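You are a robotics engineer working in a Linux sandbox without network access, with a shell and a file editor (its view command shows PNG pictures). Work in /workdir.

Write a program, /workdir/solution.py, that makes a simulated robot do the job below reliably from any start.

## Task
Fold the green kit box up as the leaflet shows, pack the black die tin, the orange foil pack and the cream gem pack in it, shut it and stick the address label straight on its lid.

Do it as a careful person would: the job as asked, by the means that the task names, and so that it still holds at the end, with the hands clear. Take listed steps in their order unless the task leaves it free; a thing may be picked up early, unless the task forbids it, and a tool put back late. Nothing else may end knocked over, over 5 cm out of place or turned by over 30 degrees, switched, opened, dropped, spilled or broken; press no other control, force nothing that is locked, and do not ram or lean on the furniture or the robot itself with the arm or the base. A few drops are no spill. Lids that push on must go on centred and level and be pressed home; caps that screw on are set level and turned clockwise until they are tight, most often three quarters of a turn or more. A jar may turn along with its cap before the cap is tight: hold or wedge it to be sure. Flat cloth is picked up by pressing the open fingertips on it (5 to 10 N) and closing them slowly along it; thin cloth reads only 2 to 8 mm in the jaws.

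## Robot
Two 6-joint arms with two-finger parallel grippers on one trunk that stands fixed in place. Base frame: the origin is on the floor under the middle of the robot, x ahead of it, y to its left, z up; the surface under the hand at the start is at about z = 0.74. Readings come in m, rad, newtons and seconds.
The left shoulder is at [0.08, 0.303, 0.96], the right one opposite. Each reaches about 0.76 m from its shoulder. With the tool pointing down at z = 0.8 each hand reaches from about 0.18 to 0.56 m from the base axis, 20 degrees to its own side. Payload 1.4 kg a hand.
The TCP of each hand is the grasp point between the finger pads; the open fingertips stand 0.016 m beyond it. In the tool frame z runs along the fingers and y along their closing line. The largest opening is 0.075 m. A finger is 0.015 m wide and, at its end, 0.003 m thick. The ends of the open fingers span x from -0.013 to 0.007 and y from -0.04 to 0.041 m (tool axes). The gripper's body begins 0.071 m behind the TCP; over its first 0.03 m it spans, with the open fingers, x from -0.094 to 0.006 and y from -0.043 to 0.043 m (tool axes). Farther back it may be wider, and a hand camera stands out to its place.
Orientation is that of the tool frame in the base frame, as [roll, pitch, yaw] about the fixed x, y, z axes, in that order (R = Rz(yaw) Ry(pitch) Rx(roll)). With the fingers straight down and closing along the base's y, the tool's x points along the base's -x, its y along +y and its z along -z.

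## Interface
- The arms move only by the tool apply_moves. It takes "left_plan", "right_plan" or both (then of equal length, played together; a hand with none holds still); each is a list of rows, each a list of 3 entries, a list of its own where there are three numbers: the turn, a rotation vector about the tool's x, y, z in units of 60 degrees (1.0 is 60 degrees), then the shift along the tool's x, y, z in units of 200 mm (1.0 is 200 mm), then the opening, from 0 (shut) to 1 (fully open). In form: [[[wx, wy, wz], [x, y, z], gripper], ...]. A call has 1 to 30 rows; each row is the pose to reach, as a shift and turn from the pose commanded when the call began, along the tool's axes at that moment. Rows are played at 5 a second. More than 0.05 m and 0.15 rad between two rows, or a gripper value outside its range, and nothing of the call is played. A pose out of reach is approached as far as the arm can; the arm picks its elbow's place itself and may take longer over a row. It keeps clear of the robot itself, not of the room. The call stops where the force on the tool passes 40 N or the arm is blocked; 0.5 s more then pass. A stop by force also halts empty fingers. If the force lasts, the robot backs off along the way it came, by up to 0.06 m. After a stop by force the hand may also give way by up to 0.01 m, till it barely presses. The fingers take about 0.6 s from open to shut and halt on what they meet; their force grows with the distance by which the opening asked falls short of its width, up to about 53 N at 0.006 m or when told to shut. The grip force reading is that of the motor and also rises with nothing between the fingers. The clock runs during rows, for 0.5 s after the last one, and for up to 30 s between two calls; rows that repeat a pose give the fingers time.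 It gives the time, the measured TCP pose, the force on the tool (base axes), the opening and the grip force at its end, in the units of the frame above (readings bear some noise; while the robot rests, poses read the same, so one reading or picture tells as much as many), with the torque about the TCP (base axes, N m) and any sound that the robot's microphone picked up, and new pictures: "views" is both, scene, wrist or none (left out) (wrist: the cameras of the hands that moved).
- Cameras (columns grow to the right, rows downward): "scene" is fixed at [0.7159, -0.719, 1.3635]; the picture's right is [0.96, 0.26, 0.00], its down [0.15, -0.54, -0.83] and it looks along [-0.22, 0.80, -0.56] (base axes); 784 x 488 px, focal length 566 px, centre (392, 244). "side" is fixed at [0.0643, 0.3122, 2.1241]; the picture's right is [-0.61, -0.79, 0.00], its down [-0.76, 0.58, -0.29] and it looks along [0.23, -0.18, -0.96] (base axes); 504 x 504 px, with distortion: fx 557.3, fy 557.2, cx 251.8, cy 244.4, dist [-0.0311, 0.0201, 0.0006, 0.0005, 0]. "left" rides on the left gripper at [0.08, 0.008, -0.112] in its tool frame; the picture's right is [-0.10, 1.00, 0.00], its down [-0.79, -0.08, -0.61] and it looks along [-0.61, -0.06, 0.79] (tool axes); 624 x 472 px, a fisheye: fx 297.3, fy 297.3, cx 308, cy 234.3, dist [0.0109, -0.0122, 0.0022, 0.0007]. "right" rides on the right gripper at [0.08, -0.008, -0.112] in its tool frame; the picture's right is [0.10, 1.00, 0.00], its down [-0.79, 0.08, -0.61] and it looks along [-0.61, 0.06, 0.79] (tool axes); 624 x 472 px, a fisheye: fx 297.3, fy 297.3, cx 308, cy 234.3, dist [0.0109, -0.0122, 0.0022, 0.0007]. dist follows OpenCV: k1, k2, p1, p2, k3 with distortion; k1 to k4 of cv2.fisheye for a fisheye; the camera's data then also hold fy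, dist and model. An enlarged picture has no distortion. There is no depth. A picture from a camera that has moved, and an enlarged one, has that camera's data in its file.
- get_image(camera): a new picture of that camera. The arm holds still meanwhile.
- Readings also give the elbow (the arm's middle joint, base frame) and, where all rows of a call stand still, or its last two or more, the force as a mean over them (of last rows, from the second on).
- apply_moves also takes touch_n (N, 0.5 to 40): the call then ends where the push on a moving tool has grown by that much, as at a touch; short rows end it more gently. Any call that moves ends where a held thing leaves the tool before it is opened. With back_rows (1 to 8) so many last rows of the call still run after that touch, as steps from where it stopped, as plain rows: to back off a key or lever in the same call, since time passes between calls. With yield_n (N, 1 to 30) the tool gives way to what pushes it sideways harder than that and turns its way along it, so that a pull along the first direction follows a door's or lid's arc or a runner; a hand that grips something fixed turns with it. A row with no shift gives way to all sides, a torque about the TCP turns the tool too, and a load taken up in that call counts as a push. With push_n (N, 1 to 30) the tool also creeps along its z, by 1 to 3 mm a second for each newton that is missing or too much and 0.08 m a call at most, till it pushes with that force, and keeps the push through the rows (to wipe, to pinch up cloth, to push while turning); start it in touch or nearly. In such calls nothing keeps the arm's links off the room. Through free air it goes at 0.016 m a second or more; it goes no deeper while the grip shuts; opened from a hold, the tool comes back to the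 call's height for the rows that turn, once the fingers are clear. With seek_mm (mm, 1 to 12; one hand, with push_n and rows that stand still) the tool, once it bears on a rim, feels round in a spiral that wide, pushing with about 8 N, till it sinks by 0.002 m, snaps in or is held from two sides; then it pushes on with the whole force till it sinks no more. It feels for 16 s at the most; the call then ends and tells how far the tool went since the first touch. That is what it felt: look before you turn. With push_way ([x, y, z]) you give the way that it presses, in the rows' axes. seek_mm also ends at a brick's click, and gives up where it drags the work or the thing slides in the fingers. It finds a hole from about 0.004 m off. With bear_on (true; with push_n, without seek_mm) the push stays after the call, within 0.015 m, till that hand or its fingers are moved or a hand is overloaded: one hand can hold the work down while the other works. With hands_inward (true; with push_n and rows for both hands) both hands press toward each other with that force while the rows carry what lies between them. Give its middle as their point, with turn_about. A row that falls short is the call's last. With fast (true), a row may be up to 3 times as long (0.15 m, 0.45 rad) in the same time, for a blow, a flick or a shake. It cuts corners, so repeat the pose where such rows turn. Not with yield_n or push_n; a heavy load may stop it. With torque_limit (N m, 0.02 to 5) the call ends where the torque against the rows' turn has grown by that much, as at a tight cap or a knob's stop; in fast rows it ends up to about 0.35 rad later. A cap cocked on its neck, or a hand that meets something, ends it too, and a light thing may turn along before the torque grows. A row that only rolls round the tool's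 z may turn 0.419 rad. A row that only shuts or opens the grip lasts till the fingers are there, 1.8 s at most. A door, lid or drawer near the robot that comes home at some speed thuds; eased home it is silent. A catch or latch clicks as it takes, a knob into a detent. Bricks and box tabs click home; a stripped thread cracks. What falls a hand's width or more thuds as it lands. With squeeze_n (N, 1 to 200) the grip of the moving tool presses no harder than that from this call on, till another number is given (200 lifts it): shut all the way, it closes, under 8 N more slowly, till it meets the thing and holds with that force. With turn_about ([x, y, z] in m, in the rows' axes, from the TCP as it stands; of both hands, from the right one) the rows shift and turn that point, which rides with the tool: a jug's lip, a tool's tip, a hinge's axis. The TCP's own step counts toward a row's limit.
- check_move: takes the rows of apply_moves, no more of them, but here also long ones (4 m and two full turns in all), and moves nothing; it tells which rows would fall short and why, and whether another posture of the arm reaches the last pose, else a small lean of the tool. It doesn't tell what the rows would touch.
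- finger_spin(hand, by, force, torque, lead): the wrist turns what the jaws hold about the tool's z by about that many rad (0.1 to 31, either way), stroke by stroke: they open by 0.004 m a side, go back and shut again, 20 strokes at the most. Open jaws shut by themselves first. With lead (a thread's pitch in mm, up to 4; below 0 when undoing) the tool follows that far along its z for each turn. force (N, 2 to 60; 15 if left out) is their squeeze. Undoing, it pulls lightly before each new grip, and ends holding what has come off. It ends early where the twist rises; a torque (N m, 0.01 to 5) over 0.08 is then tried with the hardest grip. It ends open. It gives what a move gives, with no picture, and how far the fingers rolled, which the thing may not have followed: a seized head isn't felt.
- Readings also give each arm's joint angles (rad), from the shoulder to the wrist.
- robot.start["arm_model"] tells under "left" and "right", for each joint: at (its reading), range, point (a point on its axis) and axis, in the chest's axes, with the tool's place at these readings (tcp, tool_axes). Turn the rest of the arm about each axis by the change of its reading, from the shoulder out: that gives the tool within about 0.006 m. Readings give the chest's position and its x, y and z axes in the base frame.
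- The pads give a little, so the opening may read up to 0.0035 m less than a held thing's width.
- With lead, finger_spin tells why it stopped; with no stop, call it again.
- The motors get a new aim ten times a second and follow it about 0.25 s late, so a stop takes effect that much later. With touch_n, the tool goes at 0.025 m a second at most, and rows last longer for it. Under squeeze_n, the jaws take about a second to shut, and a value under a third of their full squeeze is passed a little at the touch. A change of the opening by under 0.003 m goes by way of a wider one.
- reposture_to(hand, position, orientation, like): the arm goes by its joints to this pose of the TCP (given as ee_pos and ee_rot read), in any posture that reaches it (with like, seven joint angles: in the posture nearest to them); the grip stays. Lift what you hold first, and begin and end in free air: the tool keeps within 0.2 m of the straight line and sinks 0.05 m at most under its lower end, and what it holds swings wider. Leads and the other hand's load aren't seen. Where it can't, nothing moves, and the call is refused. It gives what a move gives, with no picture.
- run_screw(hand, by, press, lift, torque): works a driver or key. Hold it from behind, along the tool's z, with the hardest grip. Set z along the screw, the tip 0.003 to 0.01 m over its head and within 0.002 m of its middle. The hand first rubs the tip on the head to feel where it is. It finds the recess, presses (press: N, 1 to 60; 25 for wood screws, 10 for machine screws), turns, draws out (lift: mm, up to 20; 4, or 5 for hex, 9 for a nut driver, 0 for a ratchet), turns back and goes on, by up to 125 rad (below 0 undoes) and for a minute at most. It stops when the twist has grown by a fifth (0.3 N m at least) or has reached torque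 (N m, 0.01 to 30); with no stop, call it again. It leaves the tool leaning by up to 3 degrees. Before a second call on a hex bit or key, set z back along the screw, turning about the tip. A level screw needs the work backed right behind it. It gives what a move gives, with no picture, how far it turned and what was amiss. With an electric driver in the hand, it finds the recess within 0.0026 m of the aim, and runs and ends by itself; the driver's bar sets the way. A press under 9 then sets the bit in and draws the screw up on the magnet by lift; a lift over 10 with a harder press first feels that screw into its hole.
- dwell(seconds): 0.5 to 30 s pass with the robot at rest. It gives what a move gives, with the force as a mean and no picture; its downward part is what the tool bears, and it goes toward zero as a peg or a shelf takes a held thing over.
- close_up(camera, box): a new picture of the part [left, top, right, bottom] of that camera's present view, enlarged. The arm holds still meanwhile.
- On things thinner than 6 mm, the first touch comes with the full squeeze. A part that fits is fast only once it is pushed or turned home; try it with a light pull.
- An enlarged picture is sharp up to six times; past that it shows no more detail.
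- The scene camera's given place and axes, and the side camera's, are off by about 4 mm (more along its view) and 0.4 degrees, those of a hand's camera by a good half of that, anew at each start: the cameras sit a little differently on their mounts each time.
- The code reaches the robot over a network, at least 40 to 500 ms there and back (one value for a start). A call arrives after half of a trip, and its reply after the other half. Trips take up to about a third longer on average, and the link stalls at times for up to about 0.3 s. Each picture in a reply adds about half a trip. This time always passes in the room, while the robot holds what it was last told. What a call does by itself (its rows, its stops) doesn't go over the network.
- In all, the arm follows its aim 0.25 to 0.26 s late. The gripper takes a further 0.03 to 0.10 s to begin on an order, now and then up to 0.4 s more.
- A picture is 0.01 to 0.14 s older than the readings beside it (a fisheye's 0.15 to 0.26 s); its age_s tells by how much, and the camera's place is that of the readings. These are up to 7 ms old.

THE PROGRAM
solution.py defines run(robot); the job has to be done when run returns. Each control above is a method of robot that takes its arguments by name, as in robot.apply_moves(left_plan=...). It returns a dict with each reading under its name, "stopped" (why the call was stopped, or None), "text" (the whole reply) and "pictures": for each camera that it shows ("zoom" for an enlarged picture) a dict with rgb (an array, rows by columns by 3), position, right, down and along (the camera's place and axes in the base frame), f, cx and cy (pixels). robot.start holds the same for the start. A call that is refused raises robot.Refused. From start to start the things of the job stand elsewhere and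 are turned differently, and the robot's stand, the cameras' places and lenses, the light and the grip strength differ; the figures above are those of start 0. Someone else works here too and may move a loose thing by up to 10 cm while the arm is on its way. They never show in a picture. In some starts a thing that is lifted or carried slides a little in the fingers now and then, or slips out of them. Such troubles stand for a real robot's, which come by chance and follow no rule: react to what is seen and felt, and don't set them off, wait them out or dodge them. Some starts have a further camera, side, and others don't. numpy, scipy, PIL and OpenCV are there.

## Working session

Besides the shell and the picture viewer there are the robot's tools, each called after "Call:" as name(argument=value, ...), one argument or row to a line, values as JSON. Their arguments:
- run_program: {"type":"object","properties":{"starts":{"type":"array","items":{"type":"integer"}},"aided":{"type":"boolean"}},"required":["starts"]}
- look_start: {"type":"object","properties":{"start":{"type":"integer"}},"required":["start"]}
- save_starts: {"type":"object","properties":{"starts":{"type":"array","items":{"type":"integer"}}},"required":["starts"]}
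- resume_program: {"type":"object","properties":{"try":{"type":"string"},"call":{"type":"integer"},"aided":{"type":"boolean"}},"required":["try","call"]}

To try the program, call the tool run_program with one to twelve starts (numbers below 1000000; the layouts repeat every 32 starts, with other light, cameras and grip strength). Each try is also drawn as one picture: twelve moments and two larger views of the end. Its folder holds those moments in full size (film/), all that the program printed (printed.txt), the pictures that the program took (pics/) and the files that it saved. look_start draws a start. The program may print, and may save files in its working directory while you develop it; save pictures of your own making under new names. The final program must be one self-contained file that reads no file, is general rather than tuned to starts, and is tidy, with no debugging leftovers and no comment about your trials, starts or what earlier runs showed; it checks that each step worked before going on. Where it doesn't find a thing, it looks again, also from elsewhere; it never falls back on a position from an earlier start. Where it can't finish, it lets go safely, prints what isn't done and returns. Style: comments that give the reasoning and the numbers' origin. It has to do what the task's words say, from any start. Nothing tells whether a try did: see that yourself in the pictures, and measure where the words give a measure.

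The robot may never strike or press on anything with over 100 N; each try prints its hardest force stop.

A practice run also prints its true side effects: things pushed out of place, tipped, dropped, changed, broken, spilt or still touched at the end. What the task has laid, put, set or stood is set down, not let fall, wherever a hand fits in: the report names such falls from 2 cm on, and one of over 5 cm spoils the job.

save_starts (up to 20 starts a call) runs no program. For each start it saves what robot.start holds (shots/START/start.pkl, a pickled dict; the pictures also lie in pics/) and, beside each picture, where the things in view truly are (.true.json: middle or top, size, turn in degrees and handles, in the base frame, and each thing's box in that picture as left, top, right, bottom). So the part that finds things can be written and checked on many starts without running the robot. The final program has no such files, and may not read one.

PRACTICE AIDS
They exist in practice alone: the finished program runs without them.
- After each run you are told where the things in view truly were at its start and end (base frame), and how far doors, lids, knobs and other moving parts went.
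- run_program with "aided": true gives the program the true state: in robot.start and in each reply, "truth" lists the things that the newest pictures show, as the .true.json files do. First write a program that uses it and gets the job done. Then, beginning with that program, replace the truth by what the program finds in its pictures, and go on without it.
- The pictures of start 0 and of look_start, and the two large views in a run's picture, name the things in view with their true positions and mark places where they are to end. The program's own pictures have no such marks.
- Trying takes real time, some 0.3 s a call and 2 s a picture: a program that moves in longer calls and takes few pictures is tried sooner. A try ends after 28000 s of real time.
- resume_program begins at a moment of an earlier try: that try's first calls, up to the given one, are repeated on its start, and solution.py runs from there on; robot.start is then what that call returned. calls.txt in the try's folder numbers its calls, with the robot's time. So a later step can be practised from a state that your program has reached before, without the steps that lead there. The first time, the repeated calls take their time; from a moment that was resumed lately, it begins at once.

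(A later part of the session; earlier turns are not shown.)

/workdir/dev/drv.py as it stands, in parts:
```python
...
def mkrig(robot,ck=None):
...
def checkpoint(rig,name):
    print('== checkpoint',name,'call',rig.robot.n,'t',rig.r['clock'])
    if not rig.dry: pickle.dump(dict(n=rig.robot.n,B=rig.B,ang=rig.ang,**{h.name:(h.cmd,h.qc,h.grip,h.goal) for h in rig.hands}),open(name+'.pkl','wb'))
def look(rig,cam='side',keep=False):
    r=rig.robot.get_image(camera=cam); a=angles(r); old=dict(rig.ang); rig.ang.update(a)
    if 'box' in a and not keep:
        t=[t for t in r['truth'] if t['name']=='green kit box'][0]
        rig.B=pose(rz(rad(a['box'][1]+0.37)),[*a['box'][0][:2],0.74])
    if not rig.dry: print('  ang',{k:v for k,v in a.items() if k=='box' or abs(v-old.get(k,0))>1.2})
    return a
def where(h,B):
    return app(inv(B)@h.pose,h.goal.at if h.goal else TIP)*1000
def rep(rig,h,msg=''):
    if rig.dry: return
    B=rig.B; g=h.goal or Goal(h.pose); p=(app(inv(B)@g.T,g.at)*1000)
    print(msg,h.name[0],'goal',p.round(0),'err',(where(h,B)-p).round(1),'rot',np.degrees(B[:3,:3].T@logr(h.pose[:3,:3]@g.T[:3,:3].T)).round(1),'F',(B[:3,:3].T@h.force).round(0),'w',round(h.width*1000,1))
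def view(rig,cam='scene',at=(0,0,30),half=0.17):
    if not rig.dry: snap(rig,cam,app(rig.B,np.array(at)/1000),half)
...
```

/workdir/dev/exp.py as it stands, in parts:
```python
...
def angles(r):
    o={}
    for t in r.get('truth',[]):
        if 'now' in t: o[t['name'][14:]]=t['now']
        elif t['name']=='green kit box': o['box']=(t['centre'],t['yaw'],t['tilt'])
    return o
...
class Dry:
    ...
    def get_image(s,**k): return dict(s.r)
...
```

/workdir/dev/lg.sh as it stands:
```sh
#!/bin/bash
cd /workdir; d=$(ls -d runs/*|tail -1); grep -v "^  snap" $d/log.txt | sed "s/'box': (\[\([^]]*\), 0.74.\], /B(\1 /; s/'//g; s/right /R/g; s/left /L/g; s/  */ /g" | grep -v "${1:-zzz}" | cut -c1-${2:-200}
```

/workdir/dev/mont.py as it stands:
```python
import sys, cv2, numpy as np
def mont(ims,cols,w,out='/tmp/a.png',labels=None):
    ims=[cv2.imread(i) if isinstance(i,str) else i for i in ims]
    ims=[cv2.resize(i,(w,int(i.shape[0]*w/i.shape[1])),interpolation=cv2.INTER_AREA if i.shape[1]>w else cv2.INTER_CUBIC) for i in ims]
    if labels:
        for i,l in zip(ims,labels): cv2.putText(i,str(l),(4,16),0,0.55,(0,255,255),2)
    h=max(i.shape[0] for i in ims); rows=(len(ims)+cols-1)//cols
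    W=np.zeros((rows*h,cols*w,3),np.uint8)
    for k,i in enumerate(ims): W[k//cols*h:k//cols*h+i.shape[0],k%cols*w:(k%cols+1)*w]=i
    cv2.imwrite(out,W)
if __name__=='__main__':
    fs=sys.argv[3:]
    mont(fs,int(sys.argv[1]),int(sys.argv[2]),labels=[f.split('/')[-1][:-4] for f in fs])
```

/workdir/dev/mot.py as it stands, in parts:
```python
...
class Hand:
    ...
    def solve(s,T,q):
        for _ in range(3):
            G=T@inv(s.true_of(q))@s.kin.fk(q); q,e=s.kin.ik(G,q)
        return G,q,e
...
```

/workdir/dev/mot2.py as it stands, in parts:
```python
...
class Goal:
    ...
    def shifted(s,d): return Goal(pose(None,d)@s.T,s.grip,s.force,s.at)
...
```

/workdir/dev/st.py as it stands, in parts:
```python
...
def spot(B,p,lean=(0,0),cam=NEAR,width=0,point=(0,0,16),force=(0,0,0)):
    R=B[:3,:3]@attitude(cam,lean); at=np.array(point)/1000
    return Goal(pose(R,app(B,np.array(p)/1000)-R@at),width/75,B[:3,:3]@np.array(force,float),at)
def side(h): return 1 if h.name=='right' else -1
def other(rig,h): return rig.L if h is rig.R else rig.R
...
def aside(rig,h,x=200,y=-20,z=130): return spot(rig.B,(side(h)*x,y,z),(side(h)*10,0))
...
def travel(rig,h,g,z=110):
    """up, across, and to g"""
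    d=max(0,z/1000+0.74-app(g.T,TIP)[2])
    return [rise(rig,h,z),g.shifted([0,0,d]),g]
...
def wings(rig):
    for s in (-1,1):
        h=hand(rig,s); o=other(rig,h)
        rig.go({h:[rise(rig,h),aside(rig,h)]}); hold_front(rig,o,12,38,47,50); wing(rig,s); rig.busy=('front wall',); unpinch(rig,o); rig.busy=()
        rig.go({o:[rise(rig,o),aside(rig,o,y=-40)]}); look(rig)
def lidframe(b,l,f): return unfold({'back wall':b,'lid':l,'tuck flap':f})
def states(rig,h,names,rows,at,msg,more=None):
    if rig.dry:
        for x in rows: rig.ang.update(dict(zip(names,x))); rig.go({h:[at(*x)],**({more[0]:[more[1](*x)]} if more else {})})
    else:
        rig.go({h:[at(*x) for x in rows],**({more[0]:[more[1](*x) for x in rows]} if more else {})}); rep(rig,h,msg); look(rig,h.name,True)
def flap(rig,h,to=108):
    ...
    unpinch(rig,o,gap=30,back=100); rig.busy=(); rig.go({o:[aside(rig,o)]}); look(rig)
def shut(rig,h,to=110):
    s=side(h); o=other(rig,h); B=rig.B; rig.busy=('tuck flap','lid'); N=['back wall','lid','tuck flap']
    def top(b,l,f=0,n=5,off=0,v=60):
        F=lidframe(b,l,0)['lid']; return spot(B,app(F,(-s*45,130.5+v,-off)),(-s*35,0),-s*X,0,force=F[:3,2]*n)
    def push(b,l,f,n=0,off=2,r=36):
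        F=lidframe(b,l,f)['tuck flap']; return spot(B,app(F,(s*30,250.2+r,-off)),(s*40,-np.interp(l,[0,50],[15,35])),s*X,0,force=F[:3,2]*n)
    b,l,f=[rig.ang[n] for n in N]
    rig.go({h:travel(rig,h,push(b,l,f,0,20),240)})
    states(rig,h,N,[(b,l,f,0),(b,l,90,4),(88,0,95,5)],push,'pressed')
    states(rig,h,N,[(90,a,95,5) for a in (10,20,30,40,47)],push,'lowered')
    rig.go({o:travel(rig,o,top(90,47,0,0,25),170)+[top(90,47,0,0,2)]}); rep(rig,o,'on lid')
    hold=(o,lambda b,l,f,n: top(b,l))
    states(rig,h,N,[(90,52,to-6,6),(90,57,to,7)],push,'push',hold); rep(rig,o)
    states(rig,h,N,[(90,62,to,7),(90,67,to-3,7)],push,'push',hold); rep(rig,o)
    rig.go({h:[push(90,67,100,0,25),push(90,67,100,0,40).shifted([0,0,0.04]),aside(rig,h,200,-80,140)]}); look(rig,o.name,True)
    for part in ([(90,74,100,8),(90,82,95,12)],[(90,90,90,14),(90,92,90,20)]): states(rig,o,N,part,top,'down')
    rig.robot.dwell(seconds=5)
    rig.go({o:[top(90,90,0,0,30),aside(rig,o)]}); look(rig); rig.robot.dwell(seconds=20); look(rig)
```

```bash
cd /workdir && dev/lg.sh 'zzz' 160; d=$(ls -d runs/*|tail -1); python dev/mont.py 2 600 $d/pics/*zoom.png
```

```text
pinched l goal [-68. 74. 128.] err [-0.5 1.6 -0.3] rot [ 0. -0.3 -0.1] F [ 0. -0. 0.] w 2.3
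 ang {B(0.386, -0.004 -90.0, 0), lid: 5.1}
flap r goal [ 15. 33. 226.] err [-0.7 3.1 0.2] rot [0.3 0.5 0.1] F [-1. 8. 4.] w 0.0
 ang {B(0.384, -0.003 -92.0, 0), Llid wing: 2.2, tuck flap: 39.8}
flap r goal [ 15. 18. 180.] err [ 1.5 3.2 -0.4] rot [ 0.4 -0.4 -0.4] F [ 1. -2. 4.] w 0.0
 ang {B(0.383, -0.003 -91.0, 0), tuck flap: 109.7}
 ang {B(0.383, -0.003 -91.0, 0), tuck flap: 57.6}
 ang {B(0.383, -0.004 -91.0, 0)}
== checkpoint flap call 215 t 438.3
pinched r goal [ 38. -62. 48.] err [ 1.6 -1.1 -0.6] rot [-0.2 0. 0.1] F [ 1. -3. 2.] w 2.5
front held r goal [ 38. -61. 48.] err [ 3.3 -0.5 -2.3] rot [ 0.3 -0.7 0. ] F [ 3. -3. 9.] w 2.5
 ang {B(0.384, -0.004 -91.0, 0)}
wing 36 l goal [-128. 27. 128.] err [ 3.1 -2.6 1.1] rot [-0.8 -0.7 -0.4] F [-2. 6. -0.] w 0.0
 ang {B(0.384, -0.003 -90.0, 0), Llid wing: 38.4}
wing 86 l goal [-95. 12. 129.] err [ 2.7 -0.6 1.7] rot [-0.2 -0.3 -1. ] F [-2. 1. 2.] w 0.0
 ang {B(0.384, -0.003 -90.0, 0), Llid wing: 90.8}
wing 123 l goal [-64. 29. 134.] err [0.3 0.1 2.1] rot [ 1. 0.2 -0.1] F [-4. -3. 2.] w 0.0
 ang {B(0.384, -0.003 -90.0, 0), Llid wing: 123.7, lid: -1.8}
wing 160 l goal [-43. 53. 134.] err [-1.6 5.7 1.7] rot [1.2 0.3 0.7] F [-1. -2. 2.] w 0.0
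 ang {B(0.384, -0.004 -91.0, 0), Llid wing: 163.0, lid: -4.5}
 ang {B(0.384, -0.004 -91.0, 0), Llid wing: 95.0}
 ang {B(0.384, -0.004 -91.0, 0)}
pinched l goal [-38. -62. 48.] err [ 0.1 1.7 -0.2] rot [-0.3 -0.2 -0. ] F [-0. -1. 2.] w 2.5
front held l goal [-38. -62. 48.] err [-1.2 0.9 -2.3] rot [0. 0.4 0.2] F [-0. 1. 10.] w 2.5
 ang {B(0.387, -0.004 -91.0, 0)}
wing 36 r goal [128. 37. 133.] err [-1.9 -4. -0.4] rot [-1.4 0.8 0.5] F [ 1. 6. -2.] w 0.0
 ang {B(0.386, -0.005 -92.0, 2), Rlid wing: 33.3, front wall: 91.1}
wing 86 r goal [ 95. 23. 137.] err [-1.4 -0.4 1.5] rot [-0.1 0.2 0.7] F [1. 1. 2.] w 0.0
 ang {B(0.386, -0.004 -92.0, 2), Rlid wing: 86.8}
wing 123 r goal [ 64. 41. 140.] err [0.7 1.1 0.9] rot [ 0.7 -0.1 0.1] F [ 3. -4. 2.] w 0.0
 ang {B(0.386, -0.004 -91.0, 1), Rlid wing: 128.8, lid: -0.5}
wing 160 r goal [ 43. 64. 135.] err [3.3 3.9 2.4] rot [ 1.1 -0.5 -0.8] F [ 1. -1. 0.] w 0.0
 ang {B(0.387, -0.003 -90.0, 0), Rlid wing: 166.5, lid: -6.9}
 ang {B(0.387, -0.003 -90.0, 0), Rlid wing: 97.0}
 ang {B(0.387, -0.003 -90.0, 0)}
== checkpoint wings call 255 t 512.0
pressed r goal [ 30. 32. 192.] err [1.1 7.4 0.1] rot [ 1.4 -0.6 -0.1] F [-1. 4. 4.] w 0.0
 ang {B(0.385, -0.003 -91.0, 0), tuck flap: 58.5, lid: 14.3}
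lowered r goal [ 30. -51. 126.] err [0.9 8.5 6.5] rot [ 2.4 0.1 -0.9] F [-1. -0. 4.] w 0.0
 ang {B(0.388, -0.001 -91.0, 0), lid: 64.2}
on lid l goal [-45. 20. 114.] err [-0.3 -0.2 -0.4] rot [0.1 0.2 0.1] F [ 2. 5. -1.] w 0.0
push r goal [ 30. -50. 101.] err [ 2.2 12.4 10.2] rot [ 3. 0.1 -1.9] F [ 1. -2. 4.] w 0.0
 ang {B(0.397, 0.001 -86.0, 0), lid: 75.1}
 l goal [-45. 12. 104.] err [-5.1 -9.6 -5.6] rot [-2.6 1.2 0.4] F [ 1. 2. -1.] w 0.0
push r goal [ 30. -56. 82.] err [ 0.5 16.1 13.6] rot [ 4.1 0.5 -1.8] F [ 1. -0. 4.] w 0.0
 ang {B(0.4, 0.002 -85.0, 0), lid: 83.1}
 l goal [-45. 7. 95.] err [-5.3 -9.9 -4.2] rot [-2.8 1.5 0.1] F [-0. 1. 1.] w 0.0
 ang {B(0.4, 0.002 -85.0, 0), back wall: 87.1}
down l goal [-45. 2. 80.] err [-6.1 -7.1 2.2] rot [-2.4 0.8 0.4] F [-5. -1. 24.] w 0.0
 ang {B(0.4, 0.002 -85.0, 0), lid: 85.3}
 [stopped in row 2 (Lhand): the force on the tool passed its limit at 44 N (the readings are from after the stop); the commanded pose is now the measured one]
down l goal [-47. -8. 84.] err [0. 0. 0.] rot [0. 0. 0.] F [-4. -1. 16.] w 0.7
 ang {B(0.397, 0.0 -84.0, 0), Llid wing: 96.3}
 ang {B(0.394, 0.013 -82.0, 0), Llid wing: 94.7, lid: 53.3}
 ang {B(0.394, 0.013 -82.0, 0)}
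== checkpoint shut call 277 t 548.5
```

View /tmp/a.png

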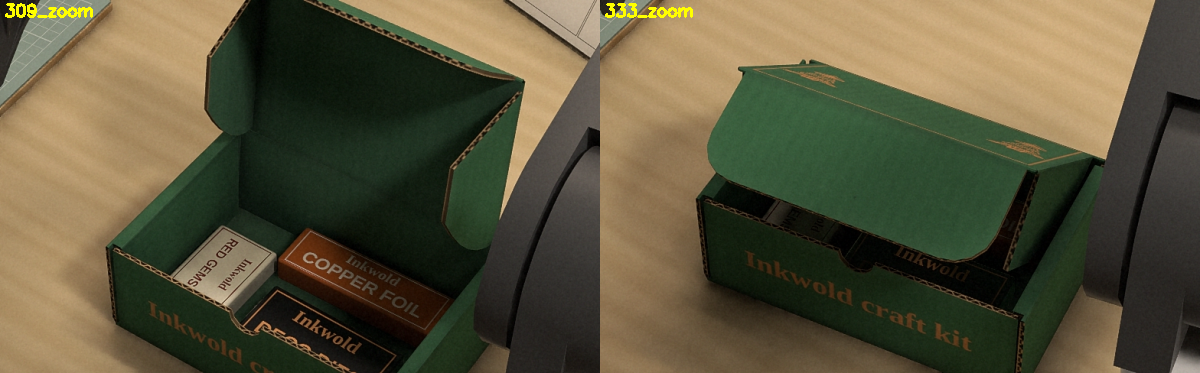

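```bash
cd /workdir
cat > solution.py <<'E'
import sys
sys.path.insert(0,'/workdir/dev')
from st import *
def run(robot):
    rig=mkrig(robot,'/workdir/runs/047_start5/wings.pkl'); h=rig.R; s=1; B=rig.B; N=['back wall','lid','tuck flap']
    def push(b,l,f,n=0,off=2,r=48):
        F=lidframe(b,l,f)['tuck flap']; return spot(B,app(F,(s*10,250.2+r,-off)),(s*50,-15),s*X,0,force=F[:3,2]*n)
    def say(m):
        a=angles(robot.get_image(camera='right')); 
        if not rig.dry: print(m,[a.get(n) for n in N],a.get('box'),where(h,B).round(1),(B[:3,:3].T@h.force).round(1))
    b,l,f=[rig.ang[n] for n in N]
    rig.go({h:travel(rig,h,push(b,l,f,0,20),240)}); say('over')
    for ff in (58,65,72,80,90,100): rig.go({h:[push(b,l,ff)]}); say(ff)
    for ff in (90,80,70,60,40): rig.go({h:[push(b,l,ff)]}); say(ff)
if __name__=='__main__': run(Dry())
E
python solution.py 2>&1 | tail -3
```

```text
  call 264 run 14 right {'tip/tuck flap': 0, 'finger/tuck flap': 0}
  call 265 run 14 right {'tip/tuck flap': 0, 'finger/tuck flap': 0}
  call 266 run 14 right {'tip/tuck flap': 0, 'finger/tuck flap': 4}
```

Call:
resume_program(
  try="047_start5",
  call=255,
  aided=true,
)

```text
start 5: the program ran to its end; ended at 537 s after 24 calls; force stops 0; side effects: none; picture: runs/048_start5/film.png
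truly, at the start (base frame, m): green kit box middle [0.387, 0.028, 0.741], turned -84.0 degrees; black die tin middle [0.506, 0.355, 0.757], turned -84.0 degrees; green kit box inside top [0.391, 0.028, 0.743], turned -84.0 degrees; orange foil pack middle [0.411, 0.351, 0.758], turned -87.0 degrees; cream gem pack middle [0.321, 0.347, 0.757], turned -91.0 degrees; address label middle [0.447, -0.397, 0.815], turned -86.0 degrees; label feeder middle [0.485, -0.394, 0.777], turned -86.0 degrees; green kit box left inner wall middle [0.365, 0.235, 0.741], turned to 0.0 degrees (shut 90.0, open 0.0); green kit box left wall top middle [0.369, 0.198, 0.741], turned to 0.0 degrees (shut 90.0, open 0.0); green kit box left outer wall middle [0.373, 0.16, 0.741], turned to 0.0 degrees (shut 90.0, open 0.0); green kit box left front ear middle [0.28, 0.14, 0.741], turned to -0.0 degrees (shut 90.0, open 0.0); kit goods board middle [0.411, 0.351, 0.744], turned -87.0 degrees; green kit box left back ear middle [0.469, 0.16, 0.741], turned to 0.0 degrees (shut 90.0, open 0.0); green kit box right inner wall middle [0.409, -0.179, 0.741], turned to 0.0 degrees (shut 90.0, open 0.0); green kit box front wall middle [0.292, 0.018, 0.741], turned to 0.0 degrees (shut 90.0, open 0.0); green kit box right wall top middle [0.405, -0.142, 0.741], turned to 0.0 degrees (shut 90.0, open 0.0)
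truly, at the end (base frame, m): green kit box middle [0.387, -0.003, 0.741], turned -90.0 degrees; black die tin middle [0.367, -0.023, 0.751], turned -92.0 degrees; green kit box inside top [0.391, -0.003, 0.743], turned -90.0 degrees; orange foil pack middle [0.428, -0.021, 0.752], turned -90.0 degrees; cream gem pack middle [0.387, 0.06, 0.751], turned 178.0 degrees; address label middle [0.447, -0.397, 0.815], turned -86.0 degrees; green kit box tuck flap middle [0.439, -0.003, 0.948], turned to 57.6 degrees (shut 90.0, open 0.0); green kit box lid middle [0.46, -0.003, 0.87], turned to 1.5 degrees (shut 90.0, open 0.0); green kit box right lid wing middle [0.434, -0.087, 0.872], turned to 97.0 degrees (shut 90.0, open 0.0); green kit box left wall top middle [0.388, 0.092, 0.811], turned to 89.7 degrees (shut 90.0, open 0.0); green kit box left lid wing middle [0.435, 0.082, 0.872], turned to 94.9 degrees (shut 90.0, open 0.0); green kit box left outer wall middle [0.388, 0.096, 0.776], turned to 89.6 degrees (shut 90.0, open 0.0); green kit box left inner wall middle [0.388, 0.089, 0.777], turned to 89.7 degrees (shut 90.0, open 0.0); green kit box left back ear middle [0.425, 0.092, 0.777], turned to 89.5 degrees (shut 90.0, open 0.0); green kit box right wall top middle [0.387, -0.098, 0.811], turned to 90.0 degrees (shut 90.0, open 0.0); green kit box back wall middle [0.452, -0.003, 0.776], turned to 84.4 degrees (shut 90.0, open 0.0)
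truly, parts that move: green kit box left inner wall turns from 90 (shut) to 0 (open) degrees: 0 at the start, 0 to 89.7 on the way, 89.7 at the end; green kit box left wall top turns from 90 (shut) to 0 (open) degrees: 0 at the start, 0 to 89.9 on the way, 89.7 at the end; green kit box left outer wall turns from 90 (shut) to 0 (open) degrees: 0 at the start, 0 to 89.6 on the way, 89.6 at the end; green kit box left front ear turns from 90 (shut) to 0 (open) degrees: -0 at the start, -0 to 89.6 on the way, 89.5 at the end; green kit box left back ear turns from 90 (shut) to 0 (open) degrees: 0 at the start, 0 to 89.5 on the way, 89.5 at the end; green kit box right inner wall turns from 90 (shut) to 0 (open) degrees: 0 at the start, 0 to 89.4 on the way, 89.4 at the end; green kit box front wall turns from 90 (shut) to 0 (open) degrees: 0 at the start, 0 to 91.1 on the way, 90.3 at the end; green kit box right wall top turns from 90 (shut) to 0 (open) degrees: 0 at the start, 0 to 90.3 on the way, 90 at the end
```

```bash
cd /workdir && dev/lg.sh 'zzz' 160
```

```text
over [84.4, -1.4, 57.1] ([0.387, -0.003, 0.741], -90.0, 0) [ 8.5 75.2 237.4] [-0.4 0.6 1.5]
58 [None, -1.4, 57.1] ([0.387, -0.003, 0.741], -90.0, 0) [ 9.2 61.2 221.8] [-1.2 4.5 1. ]
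65 [84.4, -1.3, 57.2] ([0.387, -0.003, 0.741], -90.0, 0) [ 10. 56.7 217.7] [-0.9 3.8 1.9]
72 [84.4, 0.5, 59.2] ([0.387, -0.003, 0.741], -90.0, 0) [ 9.5 55. 214.2] [-2.3 4.3 0.9]
80 [84.4, 2.7, 60.8] ([0.387, -0.003, 0.741], -90.0, 0) [ 9. 53.9 209.3] [-1.7 4.3 1.1]
90 [84.4, 5.6, 62.3] ([0.387, -0.003, 0.741], -90.0, 0) [ 8.5 52.6 204.2] [-1.4 4.3 1.2]
100 [84.4, 8.7, 63.5] ([0.387, -0.003, 0.741], -90.0, 0) [ 6.3 53.1 199.3] [-1.5 5.2 3.8]
90 [84.4, 5.7, 62.9] ([0.387, -0.003, 0.741], -90.0, 0) [ 7.9 52.9 203.9] [ 2.4 -2.6 -0.5]
80 [84.4, 2.8, 59.6] ([0.387, -0.003, 0.741], -90.0, 0) [ 8.7 53.3 210.3] [ 0.5 -3.3 -0.4]
70 [None, 1.5, 57.6] ([0.387, -0.003, 0.741], -90.0, 0) [ 8.5 56.9 215.9] [ 1. -3.8 -0.9]
60 [None, 1.5, 57.6] ([0.387, -0.003, 0.741], -90.0, 0) [ 9.9 63.7 221.7] [ 1.9 -5. -1.4]
40 [84.4, 1.5, 57.6] ([0.387, -0.003, 0.741], -90.0, 0) [ 9.3 77.4 230.9] [ 1.5 -5.4 -1.6]
```

```bash
cd /workdir
python - <<'E'
s=open('/workdir/dev/st.py').read()
a=s.index("def shut(rig")
s=s[:a]+'''def shut(rig,h,to=104):
    s=side(h); o=other(rig,h); B=rig.B; rig.busy=('tuck flap','lid'); N=['lid','tuck flap']; b=84.4
    def top(l,f=0,n=5,off=1,v=65):
        F=lidframe(b,l,0)['lid']; return spot(B,app(F,(-s*35,130.5+v,-off)),(-s*35,0),-s*X,0,force=F[:3,2]*n)
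    def corner(l,f,n=0,off=3,r=16):
        F=lidframe(b,l,f)['tuck flap']; return spot(B,app(F,(s*30,250.2+r,-off)),(s*40,-15),s*X,0,force=F[:3,2]*n)
    def edge(l,f,n=0,back=0):
        F=lidframe(b,l,f)['tuck flap']; e=app(F,(s*25,312,0)); c=app(F,(s*25,250.2,0)); z=max(74,e[2]-12)
        y=e[1] if z<e[2] else np.interp(z,[e[2],c[2]],[e[1],c[1]])
        return spot(B,(s*25,y-4-back,z),(s*35,0),s*X,0,force=(0,n,0))
    f=rig.ang['tuck flap']
    rig.go({h:travel(rig,h,corner(-2,f,0,20),240)})
    states(rig,h,N,[(-2,f,0)]+[(a,f,4) for a in (10,20,30,40,50,60)],corner,'lowered')
    rig.go({o:travel(rig,o,top(60,0,0,25),170)+[top(60,0,0,3),top(62,0,3)]}); rep(rig,o,'on lid')
    rig.go({h:[corner(60,f,0,25),edge(62,f,0,20).shifted([0,0,0.05]),edge(62,f,0,12)]}); look(rig,h.name,True)
    hold=(o,lambda l,f,n: top(l,0,6))
    states(rig,h,N,[(62,f,0),(62,68,6),(62,80,6)],edge,'push',hold); rep(rig,o)
    states(rig,h,N,[(62,92,6),(63,to,6)],edge,'push',hold); rep(rig,o)
    states(rig,h,N,[(68,to,6),(74,to-2,6)],edge,'push',hold); rep(rig,o)
    rig.go({h:[edge(74,100,0,25),edge(74,100,0,30).shifted([0,0,0.04]),aside(rig,h,200,-80,140)]}); look(rig,o.name,True)
    for part in ([(80,95,8),(88,90,11)],[(94,85,13),(96,85,14)]): states(rig,o,N,part,top,'down')
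    rig.robot.dwell(seconds=5)
    rig.go({o:[top(96,0,0,5),top(96,0,0,30),aside(rig,o)]}); look(rig); rig.robot.dwell(seconds=20); look(rig)
'''
open('/workdir/dev/st.py','w').write(s)
E
cat > solution.py <<'E'
import sys
sys.path.insert(0,'/workdir/dev')
from st import *
def run(robot):
    rig=mkrig(robot,'/workdir/runs/047_start5/wings.pkl')
    shut(rig,rig.R)
    checkpoint(rig,'shut'); view(rig,'scene',(0,0,60))
if __name__=='__main__': run(Dry())
E
python solution.py 2>&1 | tail -30
```

```text
    gap 12 [4, 4]
  call 270 states 227 right {'tip/front wall': 4}
    gap 6 [3, 4]
  call 271 states 227 right {'tip/front wall': 0}
    gap 6 [3, 4]
  call 272 states 227 right {'tip/front wall': 1}
    gap 3 [4, 4]
  call 273 states 227 right {'tip/front wall': 2}
    gap -2 [4, 4]
== checkpoint shut call 284 t 0.0
```

Call:
resume_program(
  try="047_start5",
  call=255,
  aided=true,
)

```text
start 5: the program ran to its end; ended at 575 s after 24 calls; force stops 0; side effects: none; picture: runs/049_start5/film.png
truly, at the start (base frame, m): green kit box middle [0.387, 0.028, 0.741], turned -84.0 degrees; black die tin middle [0.506, 0.355, 0.757], turned -84.0 degrees; green kit box inside top [0.391, 0.028, 0.743], turned -84.0 degrees; orange foil pack middle [0.411, 0.351, 0.758], turned -87.0 degrees; cream gem pack middle [0.321, 0.347, 0.757], turned -91.0 degrees; address label middle [0.447, -0.397, 0.815], turned -86.0 degrees; label feeder middle [0.485, -0.394, 0.777], turned -86.0 degrees; green kit box left inner wall middle [0.365, 0.235, 0.741], turned to 0.0 degrees (shut 90.0, open 0.0); green kit box left wall top middle [0.369, 0.198, 0.741], turned to 0.0 degrees (shut 90.0, open 0.0); green kit box left outer wall middle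 [0.373, 0.16, 0.741], turned to 0.0 degrees (shut 90.0, open 0.0); green kit box left front ear middle [0.28, 0.14, 0.741], turned to -0.0 degrees (shut 90.0, open 0.0); kit goods board middle [0.411, 0.351, 0.744], turned -87.0 degrees; green kit box left back ear middle [0.469, 0.16, 0.741], turned to 0.0 degrees (shut 90.0, open 0.0); green kit box right inner wall middle [0.409, -0.179, 0.741], turned to 0.0 degrees (shut 90.0, open 0.0); green kit box front wall middle [0.292, 0.018, 0.741], turned to 0.0 degrees (shut 90.0, open 0.0); green kit box right wall top middle [0.405, -0.142, 0.741], turned to 0.0 degrees (shut 90.0, open 0.0)
truly, at the end (base frame, m): green kit box middle [0.408, 0.006, 0.741], turned -76.0 degrees; black die tin middle [0.392, -0.018, 0.751], turned -77.0 degrees; green kit box inside top [0.412, 0.007, 0.743], turned -76.0 degrees; orange foil pack middle [0.451, -0.001, 0.752], turned -75.0 degrees; cream gem pack middle [0.391, 0.065, 0.751], turned -167.0 degrees; address label middle [0.447, -0.397, 0.815], turned -86.0 degrees; green kit box left lid wing middle [0.391, 0.09, 0.829], turned to 94.8 degrees (shut 90.0, open 0.0); green kit box left wall top middle [0.384, 0.099, 0.811], turned to 89.6 degrees (shut 90.0, open 0.0); green kit box left outer wall middle [0.383, 0.102, 0.776], turned to 89.6 degrees (shut 90.0, open 0.0); green kit box left back ear middle [0.42, 0.108, 0.777], turned to 89.5 degrees (shut 90.0, open 0.0); green kit box left inner wall middle [0.385, 0.095, 0.777], turned to 89.8 degrees (shut 90.0, open 0.0); green kit box left front ear middle [0.352, 0.09, 0.775], turned to 89.5 degrees (shut 90.0, open 0.0); green kit box right front ear middle [0.398, -0.094, 0.775], turned to 89.5 degrees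 (shut 90.0, open 0.0); green kit box right wall top middle [0.431, -0.086, 0.811], turned to 89.9 degrees (shut 90.0, open 0.0); green kit box right lid wing middle [0.433, -0.074, 0.829], turned to 96.7 degrees (shut 90.0, open 0.0); green kit box lid middle [0.428, 0.012, 0.848], turned to 55.4 degrees (shut 90.0, open 0.0)
truly, parts that move: green kit box left inner wall turns from 90 (shut) to 0 (open) degrees: 0 at the start, 0 to 89.8 on the way, 89.8 at the end; green kit box left wall top turns from 90 (shut) to 0 (open) degrees: 0 at the start, 0 to 89.7 on the way, 89.6 at the end; green kit box left outer wall turns from 90 (shut) to 0 (open) degrees: 0 at the start, 0 to 89.6 on the way, 89.6 at the end; green kit box left front ear turns from 90 (shut) to 0 (open) degrees: -0 at the start, -0 to 89.5 on the way, 89.5 at the end; green kit box left back ear turns from 90 (shut) to 0 (open) degrees: 0 at the start, 0 to 89.5 on the way, 89.5 at the end; green kit box right inner wall turns from 90 (shut) to 0 (open) degrees: 0 at the start, 0 to 89.4 on the way, 89.4 at the end; green kit box front wall turns from 90 (shut) to 0 (open) degrees: 0 at the start, 0 to 90.3 on the way, 90.3 at the end; green kit box right wall top turns from 90 (shut) to 0 (open) degrees: 0 at the start, 0 to 90 on the way, 89.9 at the end
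```

```bash
cd /workdir && dev/lg.sh 'zzz' 160; d=$(ls -d runs/*|tail -1); python dev/mont.py 1 700 $d/pics/*zoom.png
```

```text
lowered r goal [ 30. -46. 138.] err [ 0.5 3.7 -2.7] rot [ 0.2 -0.1 0.2] F [-2. 4. 1.] w 0.0
 ang {B(0.387, -0.003 -90.0, 0), tuck flap: 60.2, lid: 63.7}
on lid l goal [-35. 15. 108.] err [-1.9 -2.9 -1.7] rot [-0.5 0.3 -0.1] F [1. 6. 1.] w 0.0
 ang {B(0.387, -0.003 -90.0, 0), lid: 66.8, tuck flap: 57.7}
 gap 12 [4, 4]
push r goal [ 25. -79. 81.] err [-2.5 14.4 5.3] rot [ 3.6 0.2 -0.5] F [ 1. -4. 1.] w 0.0
 ang {B(0.39, -0.002 -87.0, 0), tuck flap: 80.3, lid: 71.3}
 l goal [-35. 15. 108.] err [-4.8 -9.7 -4.2] rot [-2.5 1.1 0.2] F [0. 0. 1.] w 0.0
 gap 6 [3, 4]
push r goal [ 25. -58. 74.] err [-0.9 17.8 3.9] rot [ 4. 0.2 -0.6] F [ 2. -5. 1.] w 0.0
 ang {B(0.409, 0.003 -76.0, 0), lid: 75.2}
 l goal [-35. 15. 107.] err [-4.6 -9.9 -3.8] rot [-2.7 1.2 0.2] F [-1. -0. 2.] w 0.0
 gap 3 [4, 4]
push r goal [ 25. -55. 74.] err [ 1.9 14.4 0.7] rot [ 3.2 -0.7 -0.7] F [ 3. -6. -2.] w 0.0
 ang {B(0.409, 0.003 -76.0, 0), tuck flap: 67.1, lid: 83.0}
 l goal [-35. 9. 96.] err [-3.8 -7.2 -3.1] rot [-2.1 1. 0.3] F [1. 5. 4.] w 0.0
 gap -2 [4, 4]
 ang {B(0.409, 0.003 -76.0, 0), tuck flap: 57.5}
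down l goal [-35. 4. 81.] err [-4.5 -6.3 1.9] rot [-1.9 0.4 0.5] F [-5. 1. 22.] w 0.0
 ang {B(0.409, 0.003 -76.0, 0), lid: 87.5, tuck flap: 56.1}
down l goal [-35. 3. 72.] err [-6.7 -8.4 4. ] rot [-2.4 0.5 0.7] F [-9. -2. 30.] w 0.0
 ang {B(0.409, 0.003 -76.0, 0)}
 ang {B(0.408, 0.006 -76.0, 0), lid: 55.4, tuck flap: 51.7}
 ang {B(0.408, 0.006 -76.0, 0)}
== checkpoint shut call 278 t 551.3
```

View /tmp/a.png

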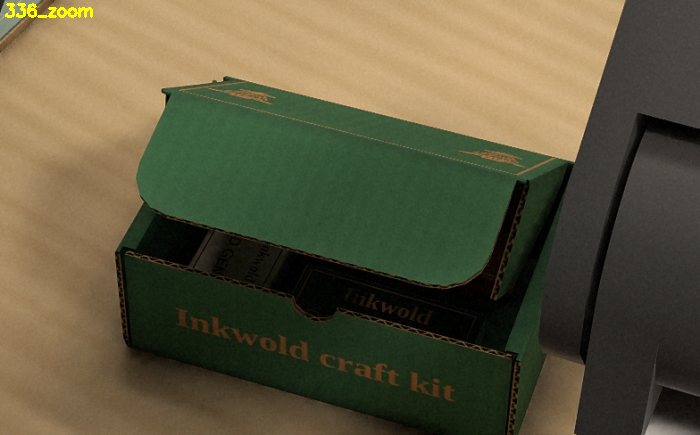

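```bash
cd /workdir && cat > /tmp/r.py <<'E'
import sys; sys.path.insert(0,'/workdir/dev')
from st import *
rig=mkrig(Dry(),'/workdir/runs/047_start5/wings.pkl'); B=rig.B
def C(h,g):
    G,q,e=h.solve(g.T,h.qc); F,J,_=h.kin.fk(q,True); r=F[:3,:3]@g.at
    Jp=J[:3]+np.cross(J[3:].T,r).T; Jb=B[:3,:3].T@Jp; return Jb@np.diag(1/STIFF)@Jb.T*1000
c=C(rig.R,spot(B,(25,-79,81),(35,0),X,0)); print(c)
for e in ([-2.5,14.4,5.3],[-0.9,17.8,3.9]): print('free',c@[0,6,0],'force',np.array([0,6,0])-np.linalg.solve(c,e))
c=C(rig.L,spot(B,(-35,15,108),(-35,0),-X,0)); print(c); f=6*np.array([0,-0.555,-0.832]); print('free',c@f,f-np.linalg.solve(c,[-4.8,-9.7,-4.2]))
c=C(rig.R,spot(B,(10,50,200),(50,-15),X,0)); print(c)
for ff,p in ((72,[9.5,55,214.2]),(80,[9,53.9,209.3]),(90,[8.5,52.6,204.2]),(100,[6.3,53.1,199.3])):
    g=app(lidframe(84.4,-6.9,ff)['tuck flap'],(10,298.2,-2)); print(ff,p-g,-np.linalg.solve(c,p-g))
c=C(rig.R,spot(B,(15,33,226),(50,-20),X,0)); print(c); f=6*lidframe(89,0,48)['tuck flap'][:3,2]; print(f,c@f,f-np.linalg.solve(c,[-.7,3.1,.2]))
c=C(rig.R,spot(B,(15,18,180),(50,-25),X,0)); f=6*lidframe(89,0,108)['tuck flap'][:3,2]; print(f,c@f,f-np.linalg.solve(c,[1.5,3.2,-.4]))
E
python /tmp/r.py
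```

```text
[[ 2.6052 -0.5974 -1.1443]
 [-0.5974  3.5695  0.5931]
 [-1.1443  0.5931  0.8583]]
free [-3.5842 21.4172  3.5587] force [-3.6617  2.8259 -8.864 ]
free [-3.5842 21.4172  3.5587] force [-3.1614  1.413  -5.5894]
[[2.4922 0.3297 1.1172]
 [0.3297 3.6451 0.7087]
 [1.1172 0.7087 1.1152]]
free [ -6.6751 -15.6757  -7.927 ] [ 1.0764 -1.001  -3.7842]
[[ 1.9488  0.2287 -1.2671]
 [ 0.2287  3.2428  1.0684]
 [-1.2671  1.0684  1.9795]]
72 [-0.5     0.4408 -0.2109] [ 0.9992 -0.55    1.0429]
80 [-1.      2.7658  0.6643] [ 1.6945 -1.4828  1.5493]
90 [-1.5     4.5636  3.3605] [ 0.3515 -1.1517 -0.8511]
100 [-3.7     6.7606  6.6763] [ 0.6145 -1.3945 -2.2267]
[[ 1.9377  0.287  -1.2773]
 [ 0.287   3.1009  1.2116]
 [-1.2773  1.2116  2.1626]]
[ 0.     -4.092  -4.3881] [  4.4305 -18.0055 -14.4477] [ 2.3676 -6.3057 -1.842 ]
[ 0.      1.7542 -5.7378] [  8.3409  -3.02   -10.971 ] [ 1.0402 -0.4334 -3.6239]
```

```bash
cd /workdir
python - <<'E'
s=open('/workdir/dev/st.py').read()
a=s.index("def shut(rig")
s=s[:a]+'''def shut(rig,h,to=107):
    s=side(h); o=other(rig,h); B=rig.B; rig.busy=('tuck flap','lid'); N=['lid','tuck flap']; b=84.4
    def top(l,f=0,n=2,off=3,v=80):
        F=lidframe(b,l,0)['lid']; return spot(B,app(F,(-s*45,130.5+v,-off)),(-s*40,0),-s*X,0,force=F[:3,2]*n)
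    def corner(l,f,n=0,off=3,r=16):
        F=lidframe(b,l,f)['tuck flap']; return spot(B,app(F,(s*35,250.2+r,-off)),(s*40,-15),s*X,0,force=F[:3,2]*n)
    def edge(l,f,n=0,back=0):
        F=lidframe(b,l,f)['tuck flap']; e=app(F,(s*25,312,0)); c=app(F,(s*25,250.2,0)); z=max(77,e[2]-12)
        y=e[1] if z<e[2] else np.interp(z,[e[2],c[2]],[e[1],c[1]])
        return spot(B,(s*35,y-4-back,z),(s*40,0),s*X,0,force=(0,n,0))
    f=rig.ang['tuck flap']
    rig.go({h:travel(rig,h,corner(-2,f,0,20),240)})
    states(rig,h,N,[(-2,f,0)]+[(a,f,2.5) for a in (10,20,30,40,52)],corner,'lowered')
    rig.go({o:travel(rig,o,top(54,0,0,25),170)+[top(54,0,0,4),top(57)]}); rep(rig,o,'on lid')
    rig.go({h:[corner(54,f,0,25),edge(57,f,0,20).shifted([0,0,0.05]),edge(57,f,0,12)]}); look(rig,h.name,True)
    hold=(o,lambda l,f,n: top(l))
    states(rig,h,N,[(57,f,0),(57,68,1),(57,80,1.5)],edge,'push',hold); rep(rig,o)
    states(rig,h,N,[(57,92,2),(58,to,2.5)],edge,'push',hold); rep(rig,o)
    states(rig,h,N,[(63,to,2.5),(68,to,2.5)],edge,'push',hold); rep(rig,o)
    states(rig,h,N,[(74,to-4,2.5)],edge,'push',hold); rep(rig,o)
    rig.go({h:[edge(74,100,0,25),edge(74,100,0,30).shifted([0,0,0.04]),aside(rig,h,200,-80,140)]}); look(rig,o.name,True)
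    for part in ([(80,95,3),(88,90,4)],[(94,85,5),(96,85,6)]): states(rig,o,N,part,top,'down')
    rig.robot.dwell(seconds=5)
    rig.go({o:[top(96,0,0,5),top(96,0,0,30),aside(rig,o)]}); look(rig); rig.robot.dwell(seconds=20); look(rig)
'''
open('/workdir/dev/st.py','w').write(s)
E
python solution.py 2>&1 | tail -30
```

```text
  call 270 states 227 right {'tip/front wall': 4}
  call 271 states 227 right {'tip/front wall': 3}
  call 273 states 227 right {'tip/front wall': 4}
== checkpoint shut call 284 t 0.0
```

Call:
resume_program(
  try="047_start5",
  call=255,
  aided=true,
)

```text
start 5: the program ran to its end; ended at 576 s after 26 calls; force stops 0; side effects: none; picture: runs/050_start5/film.png
truly, at the start (base frame, m): green kit box middle [0.387, 0.028, 0.741], turned -84.0 degrees; black die tin middle [0.506, 0.355, 0.757], turned -84.0 degrees; green kit box inside top [0.391, 0.028, 0.743], turned -84.0 degrees; orange foil pack middle [0.411, 0.351, 0.758], turned -87.0 degrees; cream gem pack middle [0.321, 0.347, 0.757], turned -91.0 degrees; address label middle [0.447, -0.397, 0.815], turned -86.0 degrees; label feeder middle [0.485, -0.394, 0.777], turned -86.0 degrees; green kit box left inner wall middle [0.365, 0.235, 0.741], turned to 0.0 degrees (shut 90.0, open 0.0); green kit box left wall top middle [0.369, 0.198, 0.741], turned to 0.0 degrees (shut 90.0, open 0.0); green kit box left outer wall middle [0.373, 0.16, 0.741], turned to 0.0 degrees (shut 90.0, open 0.0); green kit box left front ear middle [0.28, 0.14, 0.741], turned to -0.0 degrees (shut 90.0, open 0.0); kit goods board middle [0.411, 0.351, 0.744], turned -87.0 degrees; green kit box left back ear middle [0.469, 0.16, 0.741], turned to 0.0 degrees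 (shut 90.0, open 0.0); green kit box right inner wall middle [0.409, -0.179, 0.741], turned to 0.0 degrees (shut 90.0, open 0.0); green kit box front wall middle [0.292, 0.018, 0.741], turned to 0.0 degrees (shut 90.0, open 0.0); green kit box right wall top middle [0.405, -0.142, 0.741], turned to 0.0 degrees (shut 90.0, open 0.0)
truly, at the end (base frame, m): green kit box middle [0.388, 0.009, 0.741], turned -78.0 degrees; black die tin middle [0.373, -0.015, 0.751], turned -80.0 degrees; green kit box inside top [0.392, 0.009, 0.743], turned -78.0 degrees; orange foil pack middle [0.433, 0.0, 0.752], turned -78.0 degrees; cream gem pack middle [0.375, 0.071, 0.751], turned -170.0 degrees; address label middle [0.447, -0.397, 0.815], turned -86.0 degrees; green kit box left lid wing middle [0.375, 0.093, 0.83], turned to 94.8 degrees (shut 90.0, open 0.0); green kit box left wall top middle [0.368, 0.102, 0.811], turned to 89.6 degrees (shut 90.0, open 0.0); green kit box left outer wall middle [0.367, 0.105, 0.776], turned to 89.6 degrees (shut 90.0, open 0.0); green kit box left back ear middle [0.404, 0.109, 0.777], turned to 89.5 degrees (shut 90.0, open 0.0); green kit box left inner wall middle [0.369, 0.098, 0.777], turned to 89.8 degrees (shut 90.0, open 0.0); green kit box left front ear middle [0.335, 0.095, 0.775], turned to 89.5 degrees (shut 90.0, open 0.0); green kit box right wall top middle [0.408, -0.084, 0.811], turned to 89.9 degrees (shut 90.0, open 0.0); green kit box right front ear middle [0.375, -0.091, 0.775], turned to 89.5 degrees (shut 90.0, open 0.0); green kit box right lid wing middle [0.41, -0.073, 0.83], turned to 96.6 degrees (shut 90.0, open 0.0); green kit box lid middle [0.409, 0.013, 0.849], turned to 54.8 degrees (shut 90.0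, open 0.0)
truly, parts that move: green kit box left inner wall turns from 90 (shut) to 0 (open) degrees: 0 at the start, 0 to 89.8 on the way, 89.8 at the end; green kit box left wall top turns from 90 (shut) to 0 (open) degrees: 0 at the start, 0 to 89.7 on the way, 89.6 at the end; green kit box left outer wall turns from 90 (shut) to 0 (open) degrees: 0 at the start, 0 to 89.6 on the way, 89.6 at the end; green kit box left front ear turns from 90 (shut) to 0 (open) degrees: -0 at the start, -0 to 89.5 on the way, 89.5 at the end; green kit box left back ear turns from 90 (shut) to 0 (open) degrees: 0 at the start, 0 to 89.5 on the way, 89.5 at the end; green kit box right inner wall turns from 90 (shut) to 0 (open) degrees: 0 at the start, 0 to 89.5 on the way, 89.5 at the end; green kit box front wall turns from 90 (shut) to 0 (open) degrees: 0 at the start, 0 to 90.3 on the way, 90.3 at the end; green kit box right wall top turns from 90 (shut) to 0 (open) degrees: 0 at the start, 0 to 90 on the way, 89.9 at the end
```

```bash
cd /workdir && dev/lg.sh 'zzz' 160; d=$(ls -d runs/*|tail -1); python dev/mont.py 1 700 $d/pics/*zoom.png
```

```text
lowered r goal [ 35. -35. 153.] err [-0.9 2.8 -2. ] rot [-0.1 0.2 0.4] F [-1. 3. 2.] w 0.0
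 ang {B(0.387, -0.003 -90.0, 0), tuck flap: 68.8, lid: 53.1}
on lid l goal [-45. 9. 124.] err [ 0.1 -0.9 -1.5] rot [ 0.1 -0. -0.1] F [-0. 3. 0.] w 0.0
 ang {B(0.385, -0.002 -88.0, 0), lid: 56.5, tuck flap: 57.7}
push r goal [ 35. -77. 93.] err [ 1. -1.2 -0.1] rot [-0.6 -0.4 -0.1] F [-1. 2. -0.] w 0.0
 ang {B(0.385, -0.002 -88.0, 0), tuck flap: 81.6}
 l goal [-45. 9. 124.] err [ 0.6 -0.3 -1.1] rot [ 0.3 -0.1 -0.1] F [0. 3. 0.] w 0.0
push r goal [ 35. -54. 77.] err [ 3.4 2.1 -0.8] rot [-0.1 -0.8 -0.1] F [ 2. -6. 2.] w 0.0
 ang {B(0.396, 0.003 -81.0, 0), lid: 58.4, tuck flap: 93.8}
 l goal [-45. 8. 123.] err [ 0.8 0.7 -0. ] rot [ 0.4 -0.1 -0.1] F [1. 2. 1.] w 0.0
push r goal [ 35. -52. 77.] err [ 3.5 -0.6 -2.4] rot [-0.7 -1.1 -0.3] F [ 2. -4. 0.] w 0.0
 ang {B(0.396, 0.003 -81.0, 0), lid: 59.7}
 l goal [-45. -1. 111.] err [ 5.2 13.2 5.1] rot [ 3.1 -1.1 -0.3] F [1. 8. 4.] w 0.0
push r goal [ 35. -54. 77.] err [ 3.6 -1.8 -4.1] rot [-1. -1.2 -0.1] F [ 0. -1. -1.] w 0.0
 ang {B(0.396, 0.003 -81.0, 0), lid: 62.0, tuck flap: 89.6}
 l goal [-45. -4. 104.] err [ 6.6 17.8 7.6] rot [ 4.4 -1.6 -0.4] F [1. 6. 5.] w 0.0
 ang {B(0.393, 0.003 -80.0, 0), lid: 69.1, tuck flap: 57.5}
down l goal [-45. -10. 85.] err [0. 2.8 1.3] rot [ 0.6 -0.2 -0.4] F [1. 1. 4.] w 0.0
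 ang {B(0.39, 0.006 -79.0, 0), lid: 86.8}
down l goal [-45. -12. 74.] err [0.1 2.6 8.4] rot [ 0.2 -0.9 0.4] F [-8. -2. 24.] w 0.0
 ang {B(0.39, 0.005 -79.0, 0)}
 ang {B(0.388, 0.009 -78.0, 0), lid: 54.8}
 ang {B(0.388, 0.009 -78.0, 0)}
== checkpoint shut call 280 t 553.3
```

View /tmp/a.png

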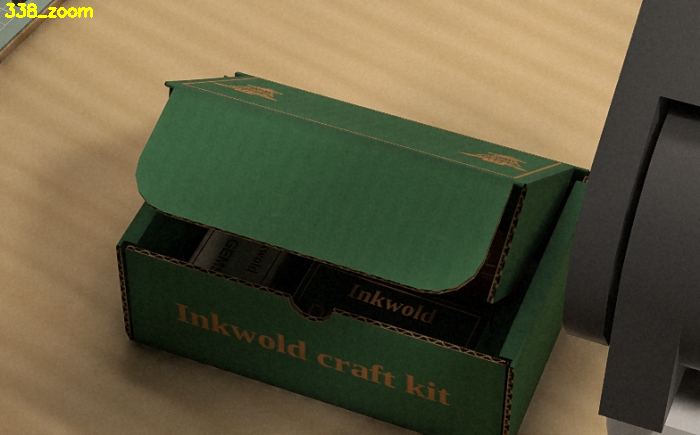

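```bash
cd /workdir && python - <<'E'
s=open('/workdir/dev/st.py').read()
a=s.index("def shut(rig")
s=s[:a]+'''def shut(rig,h,to=110):
    s=side(h); o=other(rig,h); B=rig.B; rig.busy=('tuck flap','lid'); N=['lid','tuck flap']; b=84.4
    def top(l,f=0,n=3,off=3,v=60):
        F=lidframe(b,l,0)['lid']; return spot(B,app(F,(-s*4,130.5+v,-off)),(-s*55,0),-s*X,0,force=F[:3,2]*n)
    def corner(l,f,n=0,off=3,r=16,x=30):
        F=lidframe(b,l,f)['tuck flap']; return spot(B,app(F,(s*x,250.2+r,-off)),(s*52,-15),s*X,0,force=F[:3,2]*n)
    def face(l,f,n=0,off=3): return corner(l,f,n,off,46,4)
    f=rig.ang['tuck flap']
    rig.go({h:travel(rig,h,corner(-2,f,0,20),240)})
    states(rig,h,N,[(-2,f,0)]+[(a,f,2.5) for a in (10,20,30,40,52)],corner,'lowered')
    rig.go({o:travel(rig,o,top(54,0,0,25),170)+[top(54,0,0,4),top(57)]}); rep(rig,o,'on lid')
    rig.go({h:[corner(54,f,0,20),face(57,f,0,12)]}); look(rig,h.name,True)
    hold=(o,lambda l,f,n: top(l))
    states(rig,h,N,[(57,f,0),(57,68,1),(57,80,2),(57,92,3),(58,to,4)],face,'push',hold); rep(rig,o)
    states(rig,h,N,[(63,to,4),(68,to,4),(72,to-3,3.5)],face,'push',hold); rep(rig,o)
    rig.go({h:[face(70,100,0,20),face(66,100,0,30).shifted([0,0,0.02]),aside(rig,h,200,-80,140)]}); look(rig,o.name,True)
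    for part in ([(80,95,5),(88,90,6)],[(94,85,7),(96,85,8)]): states(rig,o,N,part,top,'down')
    rig.robot.dwell(seconds=5)
    rig.go({o:[top(96,0,0,5),top(96,0,0,30).shifted([0,0,0.04]),aside(rig,o,z=160)]}); look(rig); rig.robot.dwell(seconds=20); look(rig)
'''
open('/workdir/dev/st.py','w').write(s)
E
python solution.py 2>&1 | tail -30
```

```text
    gap 0 [1, 0]
    gap -5 [1, 0]
    gap -8 [1, 0]
    gap -6 [1, 0]
    gap -1 [1, 0]
    gap 5 [1, 0]
    gap -4 [0, 1]
    gap -9 [0, 1]
    gap -12 [0, 1]
    gap -14 [0, 1]
  call 273 states 227 right {'tip/front wall': 5}
    gap -5 [1, 0]
== checkpoint shut call 284 t 0.0
```

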